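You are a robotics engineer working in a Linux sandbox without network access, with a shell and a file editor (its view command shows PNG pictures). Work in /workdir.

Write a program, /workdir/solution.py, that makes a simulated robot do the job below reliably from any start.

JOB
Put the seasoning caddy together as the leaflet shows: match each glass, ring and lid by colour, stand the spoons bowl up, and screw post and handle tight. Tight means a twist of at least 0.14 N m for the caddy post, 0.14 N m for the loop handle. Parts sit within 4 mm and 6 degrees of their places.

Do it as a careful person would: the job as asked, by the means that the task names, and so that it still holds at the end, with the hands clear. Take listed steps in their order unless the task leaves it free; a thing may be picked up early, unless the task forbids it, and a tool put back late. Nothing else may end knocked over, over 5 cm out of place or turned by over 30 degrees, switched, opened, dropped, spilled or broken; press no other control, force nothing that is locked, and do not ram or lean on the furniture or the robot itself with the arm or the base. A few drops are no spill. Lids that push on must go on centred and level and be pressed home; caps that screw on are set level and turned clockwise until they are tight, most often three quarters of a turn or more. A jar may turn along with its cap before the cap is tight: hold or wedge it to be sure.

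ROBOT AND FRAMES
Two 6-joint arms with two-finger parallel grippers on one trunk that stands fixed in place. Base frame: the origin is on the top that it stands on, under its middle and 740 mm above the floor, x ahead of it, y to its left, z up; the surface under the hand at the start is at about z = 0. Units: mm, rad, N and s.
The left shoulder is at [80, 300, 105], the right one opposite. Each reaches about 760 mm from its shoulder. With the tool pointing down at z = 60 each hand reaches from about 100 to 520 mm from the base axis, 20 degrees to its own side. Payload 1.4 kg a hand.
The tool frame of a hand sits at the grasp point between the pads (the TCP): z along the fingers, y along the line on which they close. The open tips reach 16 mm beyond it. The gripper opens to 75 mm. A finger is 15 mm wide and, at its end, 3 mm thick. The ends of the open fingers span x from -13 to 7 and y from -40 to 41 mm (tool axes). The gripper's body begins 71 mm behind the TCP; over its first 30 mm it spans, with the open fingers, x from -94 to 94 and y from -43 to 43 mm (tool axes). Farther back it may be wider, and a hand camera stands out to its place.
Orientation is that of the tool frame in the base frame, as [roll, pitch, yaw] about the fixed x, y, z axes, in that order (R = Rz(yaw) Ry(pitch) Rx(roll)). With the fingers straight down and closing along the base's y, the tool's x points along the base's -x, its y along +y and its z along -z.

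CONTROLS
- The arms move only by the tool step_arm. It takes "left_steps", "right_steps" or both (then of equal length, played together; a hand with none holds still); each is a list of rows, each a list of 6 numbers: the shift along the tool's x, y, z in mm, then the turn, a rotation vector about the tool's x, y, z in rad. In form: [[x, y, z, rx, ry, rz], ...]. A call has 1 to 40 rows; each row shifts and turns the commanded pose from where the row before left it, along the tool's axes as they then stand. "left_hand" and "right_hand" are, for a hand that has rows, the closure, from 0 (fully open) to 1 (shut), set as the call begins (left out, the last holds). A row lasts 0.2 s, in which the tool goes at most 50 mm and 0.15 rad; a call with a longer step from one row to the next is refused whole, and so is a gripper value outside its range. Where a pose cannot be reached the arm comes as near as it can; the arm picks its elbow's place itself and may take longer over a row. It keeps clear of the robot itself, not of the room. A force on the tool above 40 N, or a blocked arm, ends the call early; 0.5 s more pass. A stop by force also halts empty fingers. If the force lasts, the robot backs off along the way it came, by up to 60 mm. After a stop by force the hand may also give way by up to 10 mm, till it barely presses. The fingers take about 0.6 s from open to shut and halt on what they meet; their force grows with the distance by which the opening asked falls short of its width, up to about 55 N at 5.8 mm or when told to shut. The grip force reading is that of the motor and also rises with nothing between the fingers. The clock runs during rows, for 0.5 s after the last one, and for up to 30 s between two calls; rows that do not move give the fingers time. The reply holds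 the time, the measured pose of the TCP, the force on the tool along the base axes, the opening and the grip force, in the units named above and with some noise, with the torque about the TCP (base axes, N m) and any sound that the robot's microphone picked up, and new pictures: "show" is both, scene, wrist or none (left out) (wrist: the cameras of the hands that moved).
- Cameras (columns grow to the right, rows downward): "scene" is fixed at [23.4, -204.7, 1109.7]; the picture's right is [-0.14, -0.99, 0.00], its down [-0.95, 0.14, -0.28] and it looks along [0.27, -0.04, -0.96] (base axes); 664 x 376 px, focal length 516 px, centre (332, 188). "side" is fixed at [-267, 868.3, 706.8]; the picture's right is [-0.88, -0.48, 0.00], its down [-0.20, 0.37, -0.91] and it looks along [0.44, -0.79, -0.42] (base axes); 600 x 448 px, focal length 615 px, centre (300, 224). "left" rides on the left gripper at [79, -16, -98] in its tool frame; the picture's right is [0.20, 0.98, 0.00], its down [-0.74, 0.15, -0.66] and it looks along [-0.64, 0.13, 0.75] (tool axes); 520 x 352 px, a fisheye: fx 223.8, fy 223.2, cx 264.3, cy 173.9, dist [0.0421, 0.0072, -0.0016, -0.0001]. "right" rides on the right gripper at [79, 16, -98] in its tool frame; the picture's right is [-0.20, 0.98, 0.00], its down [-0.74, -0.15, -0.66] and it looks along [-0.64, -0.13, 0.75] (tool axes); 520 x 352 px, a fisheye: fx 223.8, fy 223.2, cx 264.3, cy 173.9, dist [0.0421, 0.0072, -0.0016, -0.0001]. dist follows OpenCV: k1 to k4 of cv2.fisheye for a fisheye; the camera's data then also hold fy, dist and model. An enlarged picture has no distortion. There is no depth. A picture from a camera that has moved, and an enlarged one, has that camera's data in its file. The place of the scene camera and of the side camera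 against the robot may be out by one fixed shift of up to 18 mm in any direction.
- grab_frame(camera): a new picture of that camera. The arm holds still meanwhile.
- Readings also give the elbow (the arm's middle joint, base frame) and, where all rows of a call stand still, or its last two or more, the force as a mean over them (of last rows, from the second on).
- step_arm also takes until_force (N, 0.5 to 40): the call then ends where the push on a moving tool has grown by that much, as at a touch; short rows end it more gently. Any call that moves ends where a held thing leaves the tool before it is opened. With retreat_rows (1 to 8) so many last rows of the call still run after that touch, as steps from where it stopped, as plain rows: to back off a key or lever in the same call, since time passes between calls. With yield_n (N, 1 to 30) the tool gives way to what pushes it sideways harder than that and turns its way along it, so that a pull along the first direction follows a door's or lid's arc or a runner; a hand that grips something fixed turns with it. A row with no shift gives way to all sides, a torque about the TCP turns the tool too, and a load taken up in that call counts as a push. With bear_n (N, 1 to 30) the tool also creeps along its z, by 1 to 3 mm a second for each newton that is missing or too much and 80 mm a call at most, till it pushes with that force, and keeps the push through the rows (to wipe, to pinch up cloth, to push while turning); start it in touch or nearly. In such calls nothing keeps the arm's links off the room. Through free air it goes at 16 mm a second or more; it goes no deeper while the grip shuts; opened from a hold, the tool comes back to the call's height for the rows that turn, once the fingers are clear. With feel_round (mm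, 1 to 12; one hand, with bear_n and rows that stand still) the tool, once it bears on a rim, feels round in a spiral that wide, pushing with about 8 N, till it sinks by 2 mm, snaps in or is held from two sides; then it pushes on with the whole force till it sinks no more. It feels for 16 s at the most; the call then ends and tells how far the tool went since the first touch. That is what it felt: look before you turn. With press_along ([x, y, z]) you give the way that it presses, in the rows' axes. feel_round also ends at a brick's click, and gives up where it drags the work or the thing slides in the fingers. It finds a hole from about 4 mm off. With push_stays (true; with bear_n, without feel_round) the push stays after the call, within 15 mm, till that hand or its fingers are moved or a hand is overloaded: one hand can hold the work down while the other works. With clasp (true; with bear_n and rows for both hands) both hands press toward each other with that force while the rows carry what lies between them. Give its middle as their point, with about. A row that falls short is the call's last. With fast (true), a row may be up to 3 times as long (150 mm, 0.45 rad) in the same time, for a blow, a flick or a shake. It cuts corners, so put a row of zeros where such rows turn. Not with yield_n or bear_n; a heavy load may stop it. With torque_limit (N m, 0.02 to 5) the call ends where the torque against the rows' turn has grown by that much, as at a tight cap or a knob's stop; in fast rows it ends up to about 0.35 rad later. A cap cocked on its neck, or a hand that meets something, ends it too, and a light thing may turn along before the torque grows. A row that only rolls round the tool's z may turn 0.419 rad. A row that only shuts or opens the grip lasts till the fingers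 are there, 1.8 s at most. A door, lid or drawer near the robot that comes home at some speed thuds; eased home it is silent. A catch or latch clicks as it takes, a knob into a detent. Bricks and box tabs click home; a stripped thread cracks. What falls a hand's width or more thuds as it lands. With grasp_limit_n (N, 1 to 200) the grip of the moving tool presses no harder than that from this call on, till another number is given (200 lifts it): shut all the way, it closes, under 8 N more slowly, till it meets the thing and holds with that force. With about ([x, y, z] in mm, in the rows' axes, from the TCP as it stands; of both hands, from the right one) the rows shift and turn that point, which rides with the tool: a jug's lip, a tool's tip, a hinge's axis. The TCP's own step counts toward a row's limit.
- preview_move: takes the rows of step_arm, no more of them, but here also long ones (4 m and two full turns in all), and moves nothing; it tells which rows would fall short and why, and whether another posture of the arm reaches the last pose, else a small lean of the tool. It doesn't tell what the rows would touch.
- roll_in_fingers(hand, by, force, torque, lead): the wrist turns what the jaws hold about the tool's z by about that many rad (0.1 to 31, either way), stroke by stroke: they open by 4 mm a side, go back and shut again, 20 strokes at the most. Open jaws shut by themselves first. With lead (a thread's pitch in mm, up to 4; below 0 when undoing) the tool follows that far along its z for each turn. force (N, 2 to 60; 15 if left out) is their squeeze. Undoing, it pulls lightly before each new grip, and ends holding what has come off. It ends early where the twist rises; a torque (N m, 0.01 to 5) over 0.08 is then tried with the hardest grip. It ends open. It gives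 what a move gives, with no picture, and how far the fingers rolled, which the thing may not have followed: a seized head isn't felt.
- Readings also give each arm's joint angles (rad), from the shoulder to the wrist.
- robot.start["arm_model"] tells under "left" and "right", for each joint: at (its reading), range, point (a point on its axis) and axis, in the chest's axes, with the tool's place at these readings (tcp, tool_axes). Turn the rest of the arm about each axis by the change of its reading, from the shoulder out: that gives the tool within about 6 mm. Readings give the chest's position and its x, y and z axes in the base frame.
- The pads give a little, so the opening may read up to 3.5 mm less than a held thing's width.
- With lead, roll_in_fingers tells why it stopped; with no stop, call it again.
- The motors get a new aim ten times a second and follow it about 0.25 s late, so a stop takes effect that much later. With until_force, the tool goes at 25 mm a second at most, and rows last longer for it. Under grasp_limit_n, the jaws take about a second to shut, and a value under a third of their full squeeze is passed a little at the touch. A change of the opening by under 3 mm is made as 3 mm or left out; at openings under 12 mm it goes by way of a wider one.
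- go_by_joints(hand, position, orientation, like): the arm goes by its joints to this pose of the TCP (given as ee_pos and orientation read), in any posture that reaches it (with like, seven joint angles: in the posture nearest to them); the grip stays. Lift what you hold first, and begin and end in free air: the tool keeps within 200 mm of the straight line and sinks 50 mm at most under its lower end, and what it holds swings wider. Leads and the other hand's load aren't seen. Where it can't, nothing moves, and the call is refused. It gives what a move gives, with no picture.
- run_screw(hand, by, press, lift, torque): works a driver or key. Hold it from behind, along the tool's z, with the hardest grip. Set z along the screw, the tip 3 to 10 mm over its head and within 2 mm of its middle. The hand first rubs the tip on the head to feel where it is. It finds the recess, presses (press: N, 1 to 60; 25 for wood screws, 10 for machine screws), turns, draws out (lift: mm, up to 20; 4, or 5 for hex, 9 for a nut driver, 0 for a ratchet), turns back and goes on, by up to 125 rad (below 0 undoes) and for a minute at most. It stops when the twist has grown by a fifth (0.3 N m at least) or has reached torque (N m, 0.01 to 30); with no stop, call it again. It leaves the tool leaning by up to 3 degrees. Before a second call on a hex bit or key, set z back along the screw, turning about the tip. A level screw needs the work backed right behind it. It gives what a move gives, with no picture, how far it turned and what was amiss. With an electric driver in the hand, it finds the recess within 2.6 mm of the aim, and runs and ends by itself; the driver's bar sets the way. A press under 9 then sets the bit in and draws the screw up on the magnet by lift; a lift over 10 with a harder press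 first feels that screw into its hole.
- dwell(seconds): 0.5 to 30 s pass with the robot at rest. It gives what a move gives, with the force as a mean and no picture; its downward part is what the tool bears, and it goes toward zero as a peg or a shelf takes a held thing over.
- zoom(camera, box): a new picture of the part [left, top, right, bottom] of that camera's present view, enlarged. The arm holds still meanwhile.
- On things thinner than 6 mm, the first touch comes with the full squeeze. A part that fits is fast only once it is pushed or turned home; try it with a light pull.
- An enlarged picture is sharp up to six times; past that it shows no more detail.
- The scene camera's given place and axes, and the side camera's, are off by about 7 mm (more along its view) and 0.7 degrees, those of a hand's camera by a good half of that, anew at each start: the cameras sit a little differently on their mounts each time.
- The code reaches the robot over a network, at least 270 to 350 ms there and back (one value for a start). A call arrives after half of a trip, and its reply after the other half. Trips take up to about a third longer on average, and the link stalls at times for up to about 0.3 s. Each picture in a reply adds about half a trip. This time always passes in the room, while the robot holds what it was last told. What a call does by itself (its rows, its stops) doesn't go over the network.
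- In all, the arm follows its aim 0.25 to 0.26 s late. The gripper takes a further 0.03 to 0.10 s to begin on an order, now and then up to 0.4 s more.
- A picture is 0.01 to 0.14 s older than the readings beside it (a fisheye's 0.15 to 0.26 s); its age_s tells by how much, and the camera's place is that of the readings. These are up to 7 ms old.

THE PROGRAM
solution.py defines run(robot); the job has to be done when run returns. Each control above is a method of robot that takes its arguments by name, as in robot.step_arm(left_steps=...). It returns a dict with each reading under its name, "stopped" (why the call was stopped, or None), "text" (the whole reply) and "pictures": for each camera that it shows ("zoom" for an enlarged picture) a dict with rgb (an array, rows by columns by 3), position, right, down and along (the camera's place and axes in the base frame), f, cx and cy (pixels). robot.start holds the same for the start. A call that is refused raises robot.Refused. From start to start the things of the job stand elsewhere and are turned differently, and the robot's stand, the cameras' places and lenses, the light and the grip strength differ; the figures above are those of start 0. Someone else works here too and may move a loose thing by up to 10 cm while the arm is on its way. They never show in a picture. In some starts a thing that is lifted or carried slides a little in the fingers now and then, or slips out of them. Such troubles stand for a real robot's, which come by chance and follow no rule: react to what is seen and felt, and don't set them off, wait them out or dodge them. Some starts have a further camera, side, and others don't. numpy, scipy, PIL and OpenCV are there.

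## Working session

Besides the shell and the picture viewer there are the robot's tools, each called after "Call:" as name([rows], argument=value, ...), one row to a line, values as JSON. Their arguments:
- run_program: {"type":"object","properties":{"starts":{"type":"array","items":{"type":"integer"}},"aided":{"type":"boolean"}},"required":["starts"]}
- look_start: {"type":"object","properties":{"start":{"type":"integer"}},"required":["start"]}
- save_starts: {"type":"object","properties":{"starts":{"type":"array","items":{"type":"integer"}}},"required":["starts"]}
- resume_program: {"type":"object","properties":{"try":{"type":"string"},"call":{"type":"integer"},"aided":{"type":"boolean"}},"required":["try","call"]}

Start 0 reads:
clock: 0.0
left_ee_pos: [394.5, 295.8, 115.6]
left_orientation: [-3.136, -0.026, -3.14]
left_contact_force: [0.0, 0.2, -0.1]
left_wrist_torque: [0.01, 0.01, -0.01]
left_opening: 75.0
left_finger_force: 0.0
left_joint angles: [0.009, 0.442, 0.0, 1.326, 1.401, 1.566, 0.01]
left_elbow: [193.1, 298.9, 343.9]
right_ee_pos: [186.2, -623.7, 123.3]
right_orientation: [-3.129, -0.002, 3.14]
right_contact_force: [0.3, 0.5, 0.2]
right_wrist_torque: [0.0, -0.01, 0.0]
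right_opening: 75.0
right_finger_force: 0.1
right_joint angles: [-1.084, 0.354, 0.0, 1.414, 1.365, 1.578, -1.082]
right_elbow: [112.1, -398.1, 353.1]
chest position: [-0.1, 0.0, 105.1]
chest axes: [[1.0, 0.0, 0.0], [0.0, 1.0, 0.0], [0.0, 0.0, 1.0]]
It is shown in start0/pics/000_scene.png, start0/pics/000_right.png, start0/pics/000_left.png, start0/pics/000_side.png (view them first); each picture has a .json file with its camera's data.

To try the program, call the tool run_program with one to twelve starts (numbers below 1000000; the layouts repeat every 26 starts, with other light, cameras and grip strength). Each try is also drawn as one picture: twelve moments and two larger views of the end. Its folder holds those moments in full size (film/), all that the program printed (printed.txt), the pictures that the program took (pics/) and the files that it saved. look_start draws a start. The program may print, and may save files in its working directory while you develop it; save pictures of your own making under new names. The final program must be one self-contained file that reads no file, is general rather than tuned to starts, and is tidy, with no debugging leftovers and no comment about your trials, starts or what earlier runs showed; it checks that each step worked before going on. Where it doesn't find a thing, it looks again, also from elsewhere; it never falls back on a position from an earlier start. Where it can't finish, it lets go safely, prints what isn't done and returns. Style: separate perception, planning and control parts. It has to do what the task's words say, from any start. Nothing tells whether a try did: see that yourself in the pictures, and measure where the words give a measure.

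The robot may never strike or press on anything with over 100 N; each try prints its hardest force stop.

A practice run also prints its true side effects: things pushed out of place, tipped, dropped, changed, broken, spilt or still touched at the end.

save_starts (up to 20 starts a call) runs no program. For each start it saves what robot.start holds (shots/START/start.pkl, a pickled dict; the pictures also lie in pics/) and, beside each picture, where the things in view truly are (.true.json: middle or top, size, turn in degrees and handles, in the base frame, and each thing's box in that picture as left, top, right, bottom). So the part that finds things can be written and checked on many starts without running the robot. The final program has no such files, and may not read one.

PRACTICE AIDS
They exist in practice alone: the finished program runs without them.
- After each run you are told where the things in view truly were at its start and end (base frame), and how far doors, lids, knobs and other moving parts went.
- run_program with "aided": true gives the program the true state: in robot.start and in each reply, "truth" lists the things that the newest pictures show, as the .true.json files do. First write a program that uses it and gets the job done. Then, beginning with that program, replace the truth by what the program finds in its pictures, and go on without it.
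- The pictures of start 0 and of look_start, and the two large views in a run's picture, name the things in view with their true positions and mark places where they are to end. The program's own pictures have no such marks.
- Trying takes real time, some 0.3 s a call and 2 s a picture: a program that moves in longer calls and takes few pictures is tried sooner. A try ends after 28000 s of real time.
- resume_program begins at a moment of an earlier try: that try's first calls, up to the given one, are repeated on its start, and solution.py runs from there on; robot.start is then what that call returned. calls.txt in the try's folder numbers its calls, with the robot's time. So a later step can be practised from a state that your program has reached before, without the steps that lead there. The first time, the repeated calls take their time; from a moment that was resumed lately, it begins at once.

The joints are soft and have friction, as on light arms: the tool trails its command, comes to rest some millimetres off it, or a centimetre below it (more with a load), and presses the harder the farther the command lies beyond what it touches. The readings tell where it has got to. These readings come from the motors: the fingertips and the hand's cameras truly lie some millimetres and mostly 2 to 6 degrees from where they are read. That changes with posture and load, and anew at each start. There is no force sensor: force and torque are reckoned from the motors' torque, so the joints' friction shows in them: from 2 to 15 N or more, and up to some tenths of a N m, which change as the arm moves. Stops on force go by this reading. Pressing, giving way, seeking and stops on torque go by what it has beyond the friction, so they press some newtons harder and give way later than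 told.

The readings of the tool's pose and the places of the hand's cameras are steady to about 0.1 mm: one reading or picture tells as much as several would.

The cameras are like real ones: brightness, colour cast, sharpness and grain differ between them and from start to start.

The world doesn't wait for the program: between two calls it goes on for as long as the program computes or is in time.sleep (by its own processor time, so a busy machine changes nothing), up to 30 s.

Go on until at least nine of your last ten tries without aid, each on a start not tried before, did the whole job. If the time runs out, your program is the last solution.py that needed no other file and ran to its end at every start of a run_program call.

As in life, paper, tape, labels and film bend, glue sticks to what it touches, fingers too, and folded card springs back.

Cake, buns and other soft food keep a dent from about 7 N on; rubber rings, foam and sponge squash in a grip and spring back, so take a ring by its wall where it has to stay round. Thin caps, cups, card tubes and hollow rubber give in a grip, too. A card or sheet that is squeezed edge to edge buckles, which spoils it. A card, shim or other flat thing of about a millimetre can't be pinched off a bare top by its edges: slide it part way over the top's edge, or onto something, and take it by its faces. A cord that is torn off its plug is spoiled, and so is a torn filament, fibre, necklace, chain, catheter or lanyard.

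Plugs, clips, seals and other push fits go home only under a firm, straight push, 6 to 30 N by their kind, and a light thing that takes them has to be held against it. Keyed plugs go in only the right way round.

```bash
cd /workdir; ls -laR . | head -50; nproc; free -g; python3 -c "import numpy, scipy, cv2, PIL, sys; print(sys.version, numpy.__version__, scipy.__version__, cv2.__version__, PIL.__version__)"; for f in start0/pics/*.json; do echo $f; cat $f; echo; done
```

```text
.:
total 16
drwxr-xr-x  4 agent agent 4096 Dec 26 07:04 .
drwxr-xr-x 22 root  root  4096 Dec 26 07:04 ..
drwxr-xr-x  2 agent agent 4096 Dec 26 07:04 pics
drwxr-xr-x  3 agent agent 4096 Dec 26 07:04 start0

./pics:
total 8
drwxr-xr-x 2 agent agent 4096 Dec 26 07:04 .
drwxr-xr-x 4 agent agent 4096 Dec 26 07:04 ..

./start0:
total 12
drwxr-xr-x 3 agent agent 4096 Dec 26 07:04 .
drwxr-xr-x 4 agent agent 4096 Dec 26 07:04 ..
drwxr-xr-x 2 agent agent 4096 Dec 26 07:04 pics

./start0/pics:
total 1292
drwxr-xr-x 2 agent agent   4096 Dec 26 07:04 .
drwxr-xr-x 3 agent agent   4096 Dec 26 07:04 ..
-rw-r--r-- 1 agent agent    271 Jan  1  1970 000_left.json
-rw-r--r-- 1 agent agent 209883 Jan  1  1970 000_left.png
-rw-r--r-- 1 agent agent    274 Jan  1  1970 000_right.json
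-rw-r--r-- 1 agent agent 265352 Jan  1  1970 000_right.png
-rw-r--r-- 1 agent agent    197 Jan  1  1970 000_scene.json
-rw-r--r-- 1 agent agent 389950 Jan  1  1970 000_scene.png
-rw-r--r-- 1 agent agent    196 Jan  1  1970 000_side.json
-rw-r--r-- 1 agent agent 424915 Jan  1  1970 000_side.png
2
               total        used        free      shared  buff/cache   available
Mem:               3           0           3           0           0           3
Swap:              0           0           0
3.13.15 (main, Aug  5 2026, 12:25:43) [GCC 15.3.0] 2.3.5 1.16.1 4.12.0 12.3.0
start0/pics/000_left.json
{"position": [318.3, 279.8, 216.1], "right": [-0.2051, 0.9788, -0.0015], "down": [0.7543, 0.1591, 0.6371], "along": [0.6237, 0.1295, -0.7708], "f": 223.8, "cx": 264.3, "cy": 173.9, "fy": 223.2, "dist": [0.0421, 0.0072, -0.0016, -0.0001], "model": "fisheye", "age_s": 0.2}
start0/pics/000_right.json
{"position": [108.2, -604.5, 221.1], "right": [0.2049, 0.9787, -0.0124], "down": [0.7384, -0.1462, 0.6583], "along": [0.6425, -0.144, -0.7526], "f": 223.8, "cx": 264.3, "cy": 173.9, "fy": 223.2, "dist": [0.0421, 0.0072, -0.0016, -0.0001], "model": "fisheye", "age_s": 0.202}
start0/pics/000_scene.json
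{"position": [23.4, -204.7, 1109.7], "right": [-0.1419, -0.9899, 0.0], "down": [-0.9512, 0.1363, -0.2767], "along": [0.2739, -0.0393, -0.9609], "f": 516.2, "cx": 332.0, "cy": 188.0, "age_s": 0.029}
start0/pics/000_side.json
{"position": [-267.0, 868.3, 706.8], "right": [-0.8753, -0.4836, 0.0], "down": [-0.2028, 0.3671, -0.9078], "along": [0.439, -0.7946, -0.4194], "f": 615.4, "cx": 300.0, "cy": 224.0, "age_s": 0.032}
```

View /workdir/start0/pics/000_scene.png

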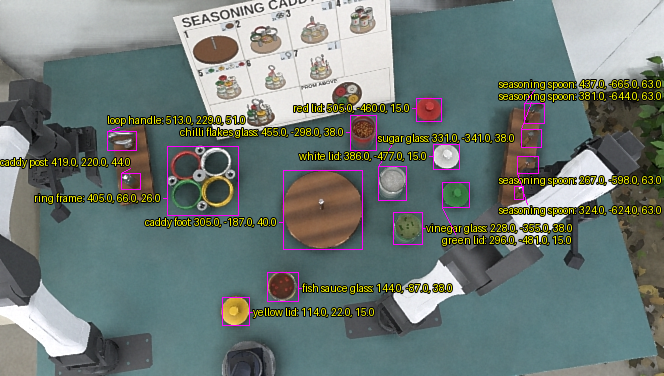

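View /workdir/start0/pics/000_side.png

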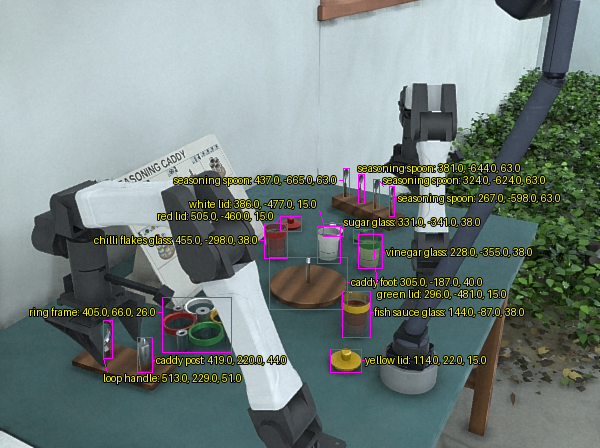

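View /workdir/start0/pics/000_left.png

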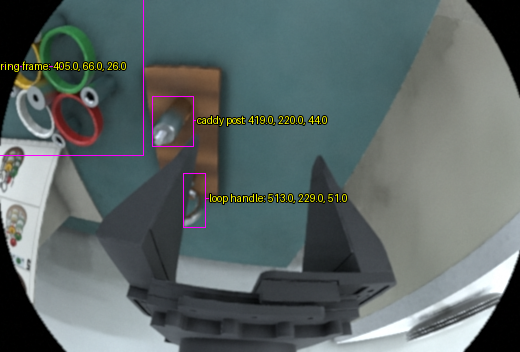

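View /workdir/start0/pics/000_right.png

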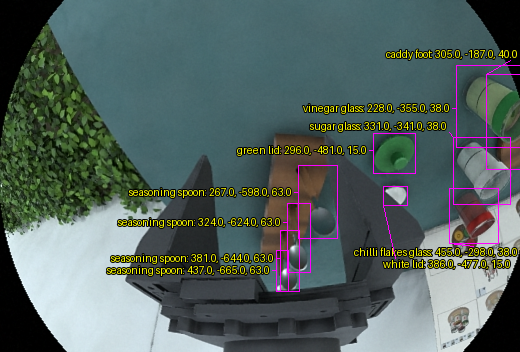

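Call:
save_starts(starts=[0,1,2,3,4,5,6,7,8,9,10,11,12])

```text
shots/0: start.pkl, pics/000_scene.true.json, pics/000_right.true.json, pics/000_left.true.json, pics/000_side.true.json
shots/1: start.pkl, pics/000_scene.true.json, pics/000_right.true.json, pics/000_left.true.json, pics/000_side.true.json
shots/2: start.pkl, pics/000_scene.true.json, pics/000_right.true.json, pics/000_left.true.json, pics/000_side.true.json
shots/3: start.pkl, pics/000_scene.true.json, pics/000_right.true.json, pics/000_left.true.json, pics/000_side.true.json
shots/4: start.pkl, pics/000_scene.true.json, pics/000_right.true.json, pics/000_left.true.json, pics/000_side.true.json
shots/5: start.pkl, pics/000_scene.true.json, pics/000_right.true.json, pics/000_left.true.json, pics/000_side.true.json
shots/6: start.pkl, pics/000_scene.true.json, pics/000_right.true.json, pics/000_left.true.json, pics/000_side.true.json
shots/7: start.pkl, pics/000_scene.true.json, pics/000_right.true.json, pics/000_left.true.json, pics/000_side.true.json
shots/8: start.pkl, pics/000_scene.true.json, pics/000_right.true.json, pics/000_left.true.json, pics/000_side.true.json
shots/9: start.pkl, pics/000_scene.true.json, pics/000_right.true.json, pics/000_left.true.json, pics/000_side.true.json
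shots/10: start.pkl, pics/000_scene.true.json, pics/000_right.true.json, pics/000_left.true.json, pics/000_side.true.json
shots/11: start.pkl, pics/000_scene.true.json, pics/000_right.true.json, pics/000_left.true.json, pics/000_side.true.json
shots/12: start.pkl, pics/000_scene.true.json, pics/000_right.true.json, pics/000_left.true.json, pics/000_side.true.json
```

```bash
cd /workdir; cat > solution.py <<'EOF'
import numpy as np
from PIL import Image
def run(robot):
    s = robot.start
    for k, v in s.items():
        if k != 'pictures':
            print(k, v)
    boxes = [[170,0,285,65],[280,0,395,65],[170,55,285,130],[280,55,395,130],[170,0,400,130],[160,135,260,225],[275,160,375,255],[95,120,165,205],[495,95,560,210],[340,90,480,250]]
    for i,b in enumerate(boxes):
        r = robot.zoom(camera='scene', box=b)
        if i == 0:
            print(r.keys(), r['text'])
            print({k:(v if k!='rgb' else v.shape) for k,v in r['pictures']['zoom'].items()})
    for b in [[130,130,260,230],[60,290,240,400],[260,210,390,380],[320,160,420,230]]:
        r = robot.zoom(camera='side', box=b)
EOF
```

```text
(no output)
```

Call:
run_program(starts=[0], aided=true)

```text
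start 0: the program ran to its end; ended at 7 s after 14 calls; force stops 0; side effects: none; picture: runs/002_start0/film.png
truly, at the start (base frame, mm): caddy foot middle [305.0, -187.0, 40.0], turned -81.0 degrees; chilli flakes glass middle [455.0, -298.0, 38.0], turned -88.0 degrees; red lid middle [505.0, -460.0, 15.0], turned -60.0 degrees; seasoning spoon middle [267.0, -598.0, 63.0], turned -95.0 degrees; sugar glass middle [331.0, -341.0, 38.0], turned -76.0 degrees; white lid middle [386.0, -477.0, 15.0], turned -60.0 degrees; seasoning spoon middle [324.0, -624.0, 63.0], turned -111.0 degrees; fish sauce glass middle [144.0, -87.0, 38.0], turned -96.0 degrees; yellow lid middle [114.0, 22.0, 15.0], turned -107.0 degrees; seasoning spoon middle [381.0, -644.0, 63.0], turned -111.0 degrees; vinegar glass middle [228.0, -355.0, 38.0], turned -103.0 degrees; green lid middle [296.0, -481.0, 15.0], turned -80.0 degrees; seasoning spoon middle [437.0, -665.0, 63.0], turned -110.0 degrees; ring frame middle [405.0, 66.0, 26.0], turned -92.0 degrees; caddy post middle [419.0, 220.0, 44.0], turned -85.0 degrees; loop handle middle [513.0, 229.0, 51.0], turned -85.0 degrees
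truly, at the end (base frame, mm): caddy foot middle [305.0, -187.0, 40.0], turned -81.0 degrees; chilli flakes glass middle [455.0, -298.0, 38.0], turned -88.0 degrees; red lid middle [505.0, -460.0, 15.0], turned -60.0 degrees; seasoning spoon middle [267.0, -598.0, 63.0], turned -95.0 degrees; sugar glass middle [331.0, -341.0, 38.0], turned -76.0 degrees; white lid middle [386.0, -477.0, 15.0], turned -60.0 degrees; seasoning spoon middle [324.0, -624.0, 63.0], turned -111.0 degrees; fish sauce glass middle [144.0, -87.0, 38.0], turned -96.0 degrees; yellow lid middle [114.0, 22.0, 15.0], turned -107.0 degrees; seasoning spoon middle [381.0, -644.0, 63.0], turned -111.0 degrees; vinegar glass middle [228.0, -355.0, 38.0], turned -103.0 degrees; green lid middle [296.0, -481.0, 15.0], turned -80.0 degrees; seasoning spoon middle [437.0, -665.0, 63.0], turned -110.0 degrees; ring frame middle [405.0, 66.0, 26.0], turned -92.0 degrees; caddy post middle [419.0, 220.0, 44.0], turned -85.0 degrees; loop handle middle [513.0, 229.0, 51.0], turned -85.0 degrees
0.0, 'tilt': 0, 'foot_top_z': [0.0, 29.0]}, {'name': 'seasoning spoon', 'centre': [437.0, -665.0, 63.0], 'size': [22.0, 9.0, 115.0], 'yaw': -110.0, 'tilt': 0, 'foot_top_z': [5.0, 120.0]}, {'name': 'ring frame', 'centre': [405.0, 66.0, 26.0], 'size': [149.0, 149.0, 52.0], 'yaw': -92.0, 'tilt': 0, 'foot_top_z': [0.0, 52.0]}, {'name': 'caddy post', 'centre': [419.0, 220.0, 44.0], 'size': [22.0, 22.0, 64.0], 'yaw': -85.0, 'tilt': 0, 'foot_top_z': [12.0, 76.0]}, {'name': 'loop handle', 'centre': [513.0, 229.0, 51.0], 'size': [61.0, 22.0, 78.0], 'yaw': -85.0, 'tilt': 0, 'foot_top_z': [12.0, 90.0]}]
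arm_model {'left': {'at': [0.00785, 0.44192, 0.0, 1.32558, 1.4008, 1.56469, 0.00995], 'range': [[-2.58309, 3.01942], [-1.53589, 2.05949], [0.0, 0.0], [0.03491, 3.05433], [-1.53589, 1.53589], [0.03491, 3.10669], [-2.05949, 2.05949]], 'point': [[60.0, 300.0, -40.9], [80.0, 299.8, 0.0], [80.0, 299.8, 0.0], [192.9, 298.9, 238.7], [444.9, 296.9, 249.7], [482.4, 296.7, 174.6], [442.0, 296.8, 140.4]], 'axis': [[0.0, 0.0, -1.0], [0.0079, 1.0, 0.0], [0.0, 0.0, 0.0], [0.0079, 1.0, 0.0], [0.0079, 1.0, 0.0], [0.9996, -0.0079, -0.0267], [0.0267, 0.0058, 0.9996]], 'slides': [False, False, False, False, False, False, False], 'tcp': [394.5, 295.9, 10.6], 'tool_axes': [[-0.9996, -0.0021, 0.0267], [-0.0023, 1.0, -0.0058], [-0.0267, -0.0058, -0.9996]]}, 'right': {'at': [-1.08367, 0.3536, 0.0, 1.41441, 1.36415, 1.57813, -1.08193], 'range': [[-2.58309, 3.01942], [-1.53589, 2.05949], [0.0, 0.0], [0.03491, 3.05433], [-1.53589, 1.53589], [0.03491, 3.10669], [-2.05949, 2.05949]], 'point': [[60.0, -300.0, -40.9], [69.4, -317.7, 0.0], [69.4, -317.7, 0.0], [112.2, -398.5, 247.7], [230.1, -621.2, 258.5], [248.9, -656.7, 184.9], [230.3, -622.2, 149.2]], 'axis': [[0.0, 0.0, 1.0], [0.8837, 0.468, 0.0], [0.0, 0.0, 0.0], [0.8837, 0.468, 0.0], [0.8837, 0.468, 0.0], [-0.468, 0.8837, -0.0094], [-0.0021, -0.0118, -0.9999]], 'slides': [False, False, False, False, False, False, False], 'tcp': [186.1, -623.7, 18.3], 'tool_axes': [[-1.0, 0.0018, 0.0021], [0.0018, 0.9999, -0.0118], [-0.0021, -0.0118, -0.9999]]}}
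dict_keys(['stopped', 'text', '5.77 times; it has an f, cx and cy of its own', 'truth', 'pictures']) 5.77 times; it has an f, cx and cy of its own
{'position': array([  23.4, -204.7, 1109.7]), 'right': array([-0.1419, -0.9899,  0.    ]), 'down': array([-0.9512,  0.1363, -0.2767]), 'along': array([ 0.2739, -0.0393, -0.9609]), 'f': 2980.2, 'cx': 935.4, 'cy': 1085.5, 'age_s': 0.029, 'rgb': (376, 664, 3)}
```

```bash
cd /workdir; ls -R runs/002_start0 | head -80; cat runs/002_start0/printed.txt | cut -c1-6000; cat runs/002_start0/calls.txt; cat shots/0/pics/000_scene.true.json
```

```text
runs/002_start0:
calls.txt
film
film.png
pics
printed.txt
solution.py

runs/002_start0/film:
00_0s.png
01_0s.png
02_0s.png
03_5s.png
04_5s.png
05_5s.png
06_5s.png
07_5s.png
08_5s.png
09_7s.png
10_7s.png
11_7s.png

runs/002_start0/pics:
000_left.json
000_left.png
000_right.json
000_right.png
000_scene.json
000_scene.png
000_side.json
000_side.png
001_zoom.json
001_zoom.png
002_zoom.json
002_zoom.png
003_zoom.json
003_zoom.png
004_zoom.json
004_zoom.png
005_zoom.json
005_zoom.png
006_zoom.json
006_zoom.png
007_zoom.json
007_zoom.png
008_zoom.json
008_zoom.png
009_zoom.json
009_zoom.png
010_zoom.json
010_zoom.png
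011_zoom.json
011_zoom.png
013_zoom.json
013_zoom.png
014_zoom.json
014_zoom.png
015_zoom.json
015_zoom.png
stopped None
text clock: 0.0
left_ee_pos: [394.5, 295.8, 115.6]
left_orientation: [-3.136, -0.026, -3.14]
left_contact_force: [0.0, 0.2, -0.1]
left_wrist_torque: [0.01, 0.01, -0.01]
left_opening: 75.0
left_finger_force: 0.0
left_joint angles: [0.009, 0.442, 0.0, 1.326, 1.401, 1.566, 0.01]
left_elbow: [193.1, 298.9, 343.9]
right_ee_pos: [186.2, -623.7, 123.3]
right_orientation: [-3.129, -0.002, 3.14]
right_contact_force: [0.3, 0.5, 0.2]
right_wrist_torque: [0.0, -0.01, 0.0]
right_opening: 75.0
right_finger_force: 0.1
right_joint angles: [-1.084, 0.354, 0.0, 1.414, 1.365, 1.578, -1.082]
right_elbow: [112.1, -398.1, 353.1]
chest position: [-0.1, 0.0, 105.1]
chest axes: [[1.0, 0.0, 0.0], [0.0, 1.0, 0.0], [0.0, 0.0, 1.0]]
clock 0.0
left_ee_pos [394.5, 295.8, 115.6]
left_orientation [-3.136, -0.026, -3.14]
left_contact_force [0.0, 0.2, -0.1]
left_wrist_torque [0.01, 0.01, -0.01]
left_opening 75.0
left_finger_force 0.0
left_joint angles [0.009, 0.442, 0.0, 1.326, 1.401, 1.566, 0.01]
left_elbow [193.1, 298.9, 343.9]
right_ee_pos [186.2, -623.7, 123.3]
right_orientation [-3.129, -0.002, 3.14]
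right_contact_force [0.3, 0.5, 0.2]
right_wrist_torque [0.0, -0.01, 0.0]
right_opening 75.0
right_finger_force 0.1
right_joint angles [-1.084, 0.354, 0.0, 1.414, 1.365, 1.578, -1.082]
right_elbow [112.1, -398.1, 353.1]
chest position [-0.1, 0.0, 105.1]
chest axes [[1.0, 0.0, 0.0], [0.0, 1.0, 0.0], [0.0, 0.0, 1.0]]
truth [{'name': 'caddy foot', 'centre': [305.0, -187.0, 40.0], 'size': [174.0, 174.0, 80.0], 'yaw': -81.0, 'tilt': 0, 'foot_top_z': [0.0, 80.0]}, {'name': 'chilli flakes glass', 'centre': [455.0, -298.0, 38.0], 'size': [55.0, 55.0, 76.0], 'yaw': -88.0, 'tilt': 0, 'foot_top_z': [0.0, 76.0]}, {'name': 'red lid', 'centre': [505.0, -460.0, 15.0], 'size': [57.0, 57.0, 29.0], 'yaw': -60.0, 'tilt': 0, 'foot_top_z': [0.0, 29.0]}, {'name': 'seasoning spoon', 'centre': [267.0, -598.0, 63.0], 'size': [22.0, 9.0, 115.0], 'yaw': -95.0, 'tilt': 6, 'foot_top_z': [4.0, 121.0]}, {'name': 'sugar glass', 'centre': [331.0, -341.0, 38.0], 'size': [55.0, 55.0, 76.0], 'yaw': -76.0, 'tilt': 0, 'foot_top_z': [0.0, 76.0]}, {'name': 'white lid', 'centre': [386.0, -477.0, 15.0], 'size': [57.0, 57.0, 29.0], 'yaw': -60.0, 'tilt': 0, 'foot_top_z': [0.0, 29.0]}, {'name': 'seasoning spoon', 'centre': [324.0, -624.0, 63.0], 'size': [22.0, 9.0, 115.0], 'yaw': -111.0, 'tilt': 0, 'foot_top_z': [5.0, 120.0]}, {'name': 'fish sauce glass', 'centre': [144.0, -87.0, 38.0], 'size': [55.0, 55.0, 76.0], 'yaw': -96.0, 'tilt': 0, 'foot_top_z': [0.0, 76.0]}, {'name': 'yellow lid', 'centre': [114.0, 22.0, 15.0], 'size': [57.0, 57.0, 29.0], 'yaw': -107.0, 'tilt': 0, 'foot_top_z': [0.0, 29.0]}, {'name': 'seasoning spoon', 'centre': [381.0, -644.0, 63.0], 'size': [22.0, 9.0, 115.0], 'yaw': -111.0, 'tilt': 0, 'foot_top_z': [5.0, 120.0]}, {'name': 'vinegar glass', 'centre': [228.0, -355.0, 38.0], 'size': [55.0, 55.0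, 76.0], 'yaw': -103.0, 'tilt': 0, 'foot_top_z': [0.0, 76.0]}, {'name': 'green lid', 'centre': [296.0, -481.0, 15.0], 'size': [57.0, 57.0, 29.0], 'yaw': -80.0, 'tilt': 0, 'foot_top_z': [0.0, 29.0]}, {'name': 'seasoning spoon', 'centre': [437.0, -665.0, 63.0], 'size': [22.0, 9.0, 115.0], 'yaw': -110.0, 'tilt': 0, 'foot_top_z': [5.0, 120.0]}, {'name': 'ring frame', 'centre': [405.0, 66.0, 26.0], 'size': [149.0, 149.0, 52.0], 'yaw': -92.0, 'tilt': 0, 'foot_top_z': [0.0, 52.0]}, {'name': 'caddy post', 'centre': [419.0, 220.0, 44.0], 'size': [22.0, 22.0, 64.0], 'yaw': -85.0, 'tilt': 0, 'foot_top_z': [12.0, 76.0]}, {'name': 'loop handle', 'centre': [513.0, 229.0, 51.0], 'size': [61.0, 22.0, 78.0], 'yaw': -85.0, 'tilt': 0, 'foot_top_z': [12.0, 90.0]}]
arm_model {'left': {'at': [0.00785, 0.44192, 0.0, 1.32558, 1.4008, 1.56469, 0.00995], 'range': [[-2.58309, 3.01942], [-1.53589, 2.05949], [0.0, 0.0], [0.03491, 3.05433], [-1.53589, 1.53589], [0.03491, 3.10669], [-2.05949, 2.05949]], 'point': [[60.0, 300.0, -40.9], [80.0, 299.8, 0.0], [80.0, 299.8, 0.0], [192.9, 298.9, 238.7], [444.9, 296.9, 249.7], [482.4, 296.7, 174.6], [442.0, 296.8, 140.4]], 'axis': [[0.0, 0.0, -1.0], [0.0079, 1.0, 0.0], [0.0, 0.0, 0.0], [0.0079, 1.0, 0.0], [0.0079, 1.0, 0.0], [0.9996, -0.0079, -0.0267], [0.0267, 0.0058, 0.9996]], 'slides': [False, False, False, False, False, False, False], 'tcp': [394.5, 295.9, 10.6], 'tool_axes': [[-0.9996, -0.0021, 0.0267], [-0.0023, 1.0, -0.0058], [-0.0267, -0.0058, -0.9996]]}, 'right': {'at': [-1.08367, 0.3536, 0.0, 1.41441, 1.36415, 1.57813, -1.08193], 'range': [[-2.58309, 3.01942], [-1.53589, 2.05949], [0.0, 0.0], [0.03491, 3.05433], [-1.53589, 1.53589], [0.03491, 3.10669], [-2.05949, 2.05949]], 'point': [[60.0, -300.0, -40.9], [69.4, -317.7, 0.0], [69.4, -317.7, 0.0], [112.2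, -398.5, 247.7], [230.1, -621.2, 258.5], [248.9, -656.7, 184.9], [230.3, -622.2, 149.2]], 'axis': [[0.0, 0.0, 1.0], [0.8837, 0.468, 0.0], [0.0, 0.0, 0.0], [0.8837, 0.468, 0.0], [0.8837, 0.468, 0.0], [-0.468, 0.8837, -0.0094], [-0.0021, -0.0118, -0.9999]], 'slides': [False, False, False, False, False, False, False], 'tcp': [186.1, -623.7, 18.3], 'tool_axes': [[-1.0, 0.0018, 0.0021], [0.0018, 0.9999, -0.0118], [-0.0021, -0.0118, -0.9999]]}}
dict_keys(['stopped', 'text', '5.77 times; it has an f, cx and cy of its own', 'truth', 'pictures']) 5.77 times; it has an f, cx and cy of its own
{'position': array([  23.4, -204.7, 1109.7]), 'right': array([-0.1419, -0.9899,  0.    ]), 'down': array([-0.9512,  0.1363, -0.2767]), 'along': array([ 0.2739, -0.0393, -0.9609]), 'f': 2980.2, 'cx': 935.4, 'cy': 1085.5, 'age_s': 0.029, 'rgb': (376, 664, 3)}
1 0.2 s zoom
2 0.7 s zoom
3 1.3 s zoom
4 1.8 s zoom
5 2.3 s zoom
6 2.8 s zoom
7 3.3 s zoom
8 3.8 s zoom
9 4.3 s zoom
10 4.9 s zoom
11 5.4 s zoom
12 5.9 s zoom
13 6.4 s zoom
14 6.9 s zoom
{"time_s": 0.0, "things": [{"name": "caddy foot", "centre": [305.0, -187.0, 40.0], "size": [174.0, 174.0, 80.0], "yaw": -81.0, "tilt": 0, "foot_top_z": [0.0, 80.0], "box": [283, 170, 362, 249]}, {"name": "chilli flakes glass", "centre": [455.0, -298.0, 38.0], "size": [55.0, 55.0, 76.0], "yaw": -88.0, "tilt": 0, "foot_top_z": [0.0, 76.0], "box": [350, 115, 376, 150]}, {"name": "red lid", "centre": [505.0, -460.0, 15.0], "size": [57.0, 57.0, 29.0], "yaw": -60.0, "tilt": 0, "foot_top_z": [0.0, 29.0], "box": [416, 98, 441, 121]}, {"name": "seasoning spoon", "centre": [267.0, -598.0, 63.0], "size": [22.0, 9.0, 115.0], "yaw": -95.0, "tilt": 6, "foot_top_z": [4.0, 121.0], "box": [514, 186, 523, 199]}, {"name": "sugar glass", "centre": [331.0, -341.0, 38.0], "size":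 [55.0, 55.0, 76.0], "yaw": -76.0, "tilt": 0, "foot_top_z": [0.0, 76.0], "box": [378, 166, 406, 200]}, {"name": "white lid", "centre": [386.0, -477.0, 15.0], "size": [57.0, 57.0, 29.0], "yaw": -60.0, "tilt": 0, "foot_top_z": [0.0, 29.0], "box": [433, 144, 459, 169]}, {"name": "seasoning spoon", "centre": [324.0, -624.0, 63.0], "size": [22.0, 9.0, 115.0], "yaw": -111.0, "tilt": 0, "foot_top_z": [5.0, 120.0], "box": [517, 156, 538, 173]}, {"name": "fish sauce glass", "centre": [144.0, -87.0, 38.0], "size": [55.0, 55.0, 76.0], "yaw": -96.0, "tilt": 0, "foot_top_z": [0.0, 76.0], "box": [267, 272, 298, 301]}, {"name": "yellow lid", "centre": [114.0, 22.0, 15.0], "size": [57.0, 57.0, 29.0], "yaw": -107.0, "tilt": 0, "foot_top_z": [0.0, 29.0], "box": [222, 297, 249, 325]}, {"name": "seasoning spoon", "centre": [381.0, -644.0, 63.0], "size": [22.0, 9.0, 115.0], "yaw": -111.0, "tilt": 0, "foot_top_z": [5.0, 120.0], "box": [521, 129, 541, 147]}, {"name": "vinegar glass", "centre": [228.0, -355.0, 38.0], "size": [55.0, 55.0, 76.0], "yaw": -103.0, "tilt": 0, "foot_top_z": [0.0, 76.0], "box": [393, 212, 422, 244]}, {"name": "green lid", "centre": [296.0, -481.0, 15.0], "size": [57.0, 57.0, 29.0], "yaw": -80.0, "tilt": 0, "foot_top_z": [0.0, 29.0], "box": [442, 182, 469, 207]}, {"name": "seasoning spoon", "centre": [437.0, -665.0, 63.0], "size": [22.0, 9.0, 115.0], "yaw": -110.0, "tilt": 0, "foot_top_z": [5.0, 120.0], "box": [524, 103, 544, 123]}, {"name": "ring frame", "centre": [405.0, 66.0, 26.0], "size": [149.0, 149.0, 52.0], "yaw": -92.0, "tilt": 0, "foot_top_z": [0.0, 52.0], "box": [167, 146, 238, 215]}, {"name": "caddy post", "centre": [419.0, 220.0, 44.0], "size": [22.0, 22.0, 64.0], "yaw": -85.0, "tilt": 0, "foot_top_z": [12.0, 76.0], "box": [121, 173, 140, 189]}, {"name": "loop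 handle", "centre": [513.0, 229.0, 51.0], "size": [61.0, 22.0, 78.0], "yaw": -85.0, "tilt": 0, "foot_top_z": [12.0, 90.0], "box": [107, 131, 136, 150]}]}
```

View /workdir/runs/002_start0/pics/005_zoom.png

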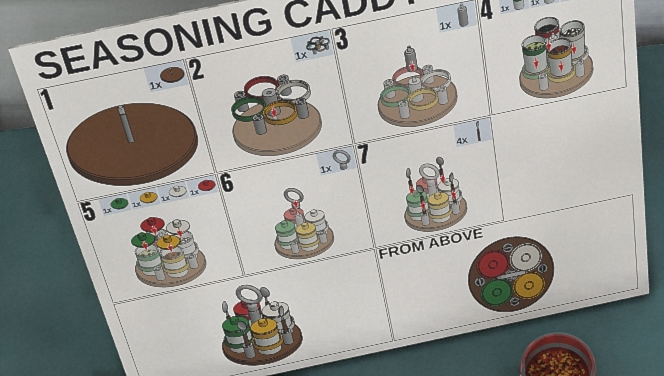

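```bash
cd /workdir; mkdir -p tmp; cat > mont.py <<'EOF'
import sys
from PIL import Image
def mont(files, out, cols=2, scale=1.0):
    ims=[Image.open(f).convert('RGB') if isinstance(f,str) else Image.fromarray(f) for f in files]
    ims=[i.resize((int(i.width*scale),int(i.height*scale)),Image.LANCZOS) if scale!=1 else i for i in ims]
    w=max(i.width for i in ims);h=max(i.height for i in ims)
    rows=(len(ims)+cols-1)//cols
    M=Image.new('RGB',(w*cols,h*rows))
    for k,i in enumerate(ims): M.paste(i,((k%cols)*w,(k//cols)*h))
    M.save(out)
if __name__=='__main__':
    mont(sys.argv[4:],sys.argv[1],int(sys.argv[2]),float(sys.argv[3]))
EOF
P=runs/002_start0/pics; python3 mont.py tmp/a.png 2 1.2 $P/00[1-4]_zoom.png; python3 mont.py tmp/b.png 2 1.2 $P/00[6-9]_zoom.png $P/010_zoom.png; python3 mont.py tmp/c.png 2 1.2 $P/01[1-5]_zoom.png
```

```text
(no output)
```

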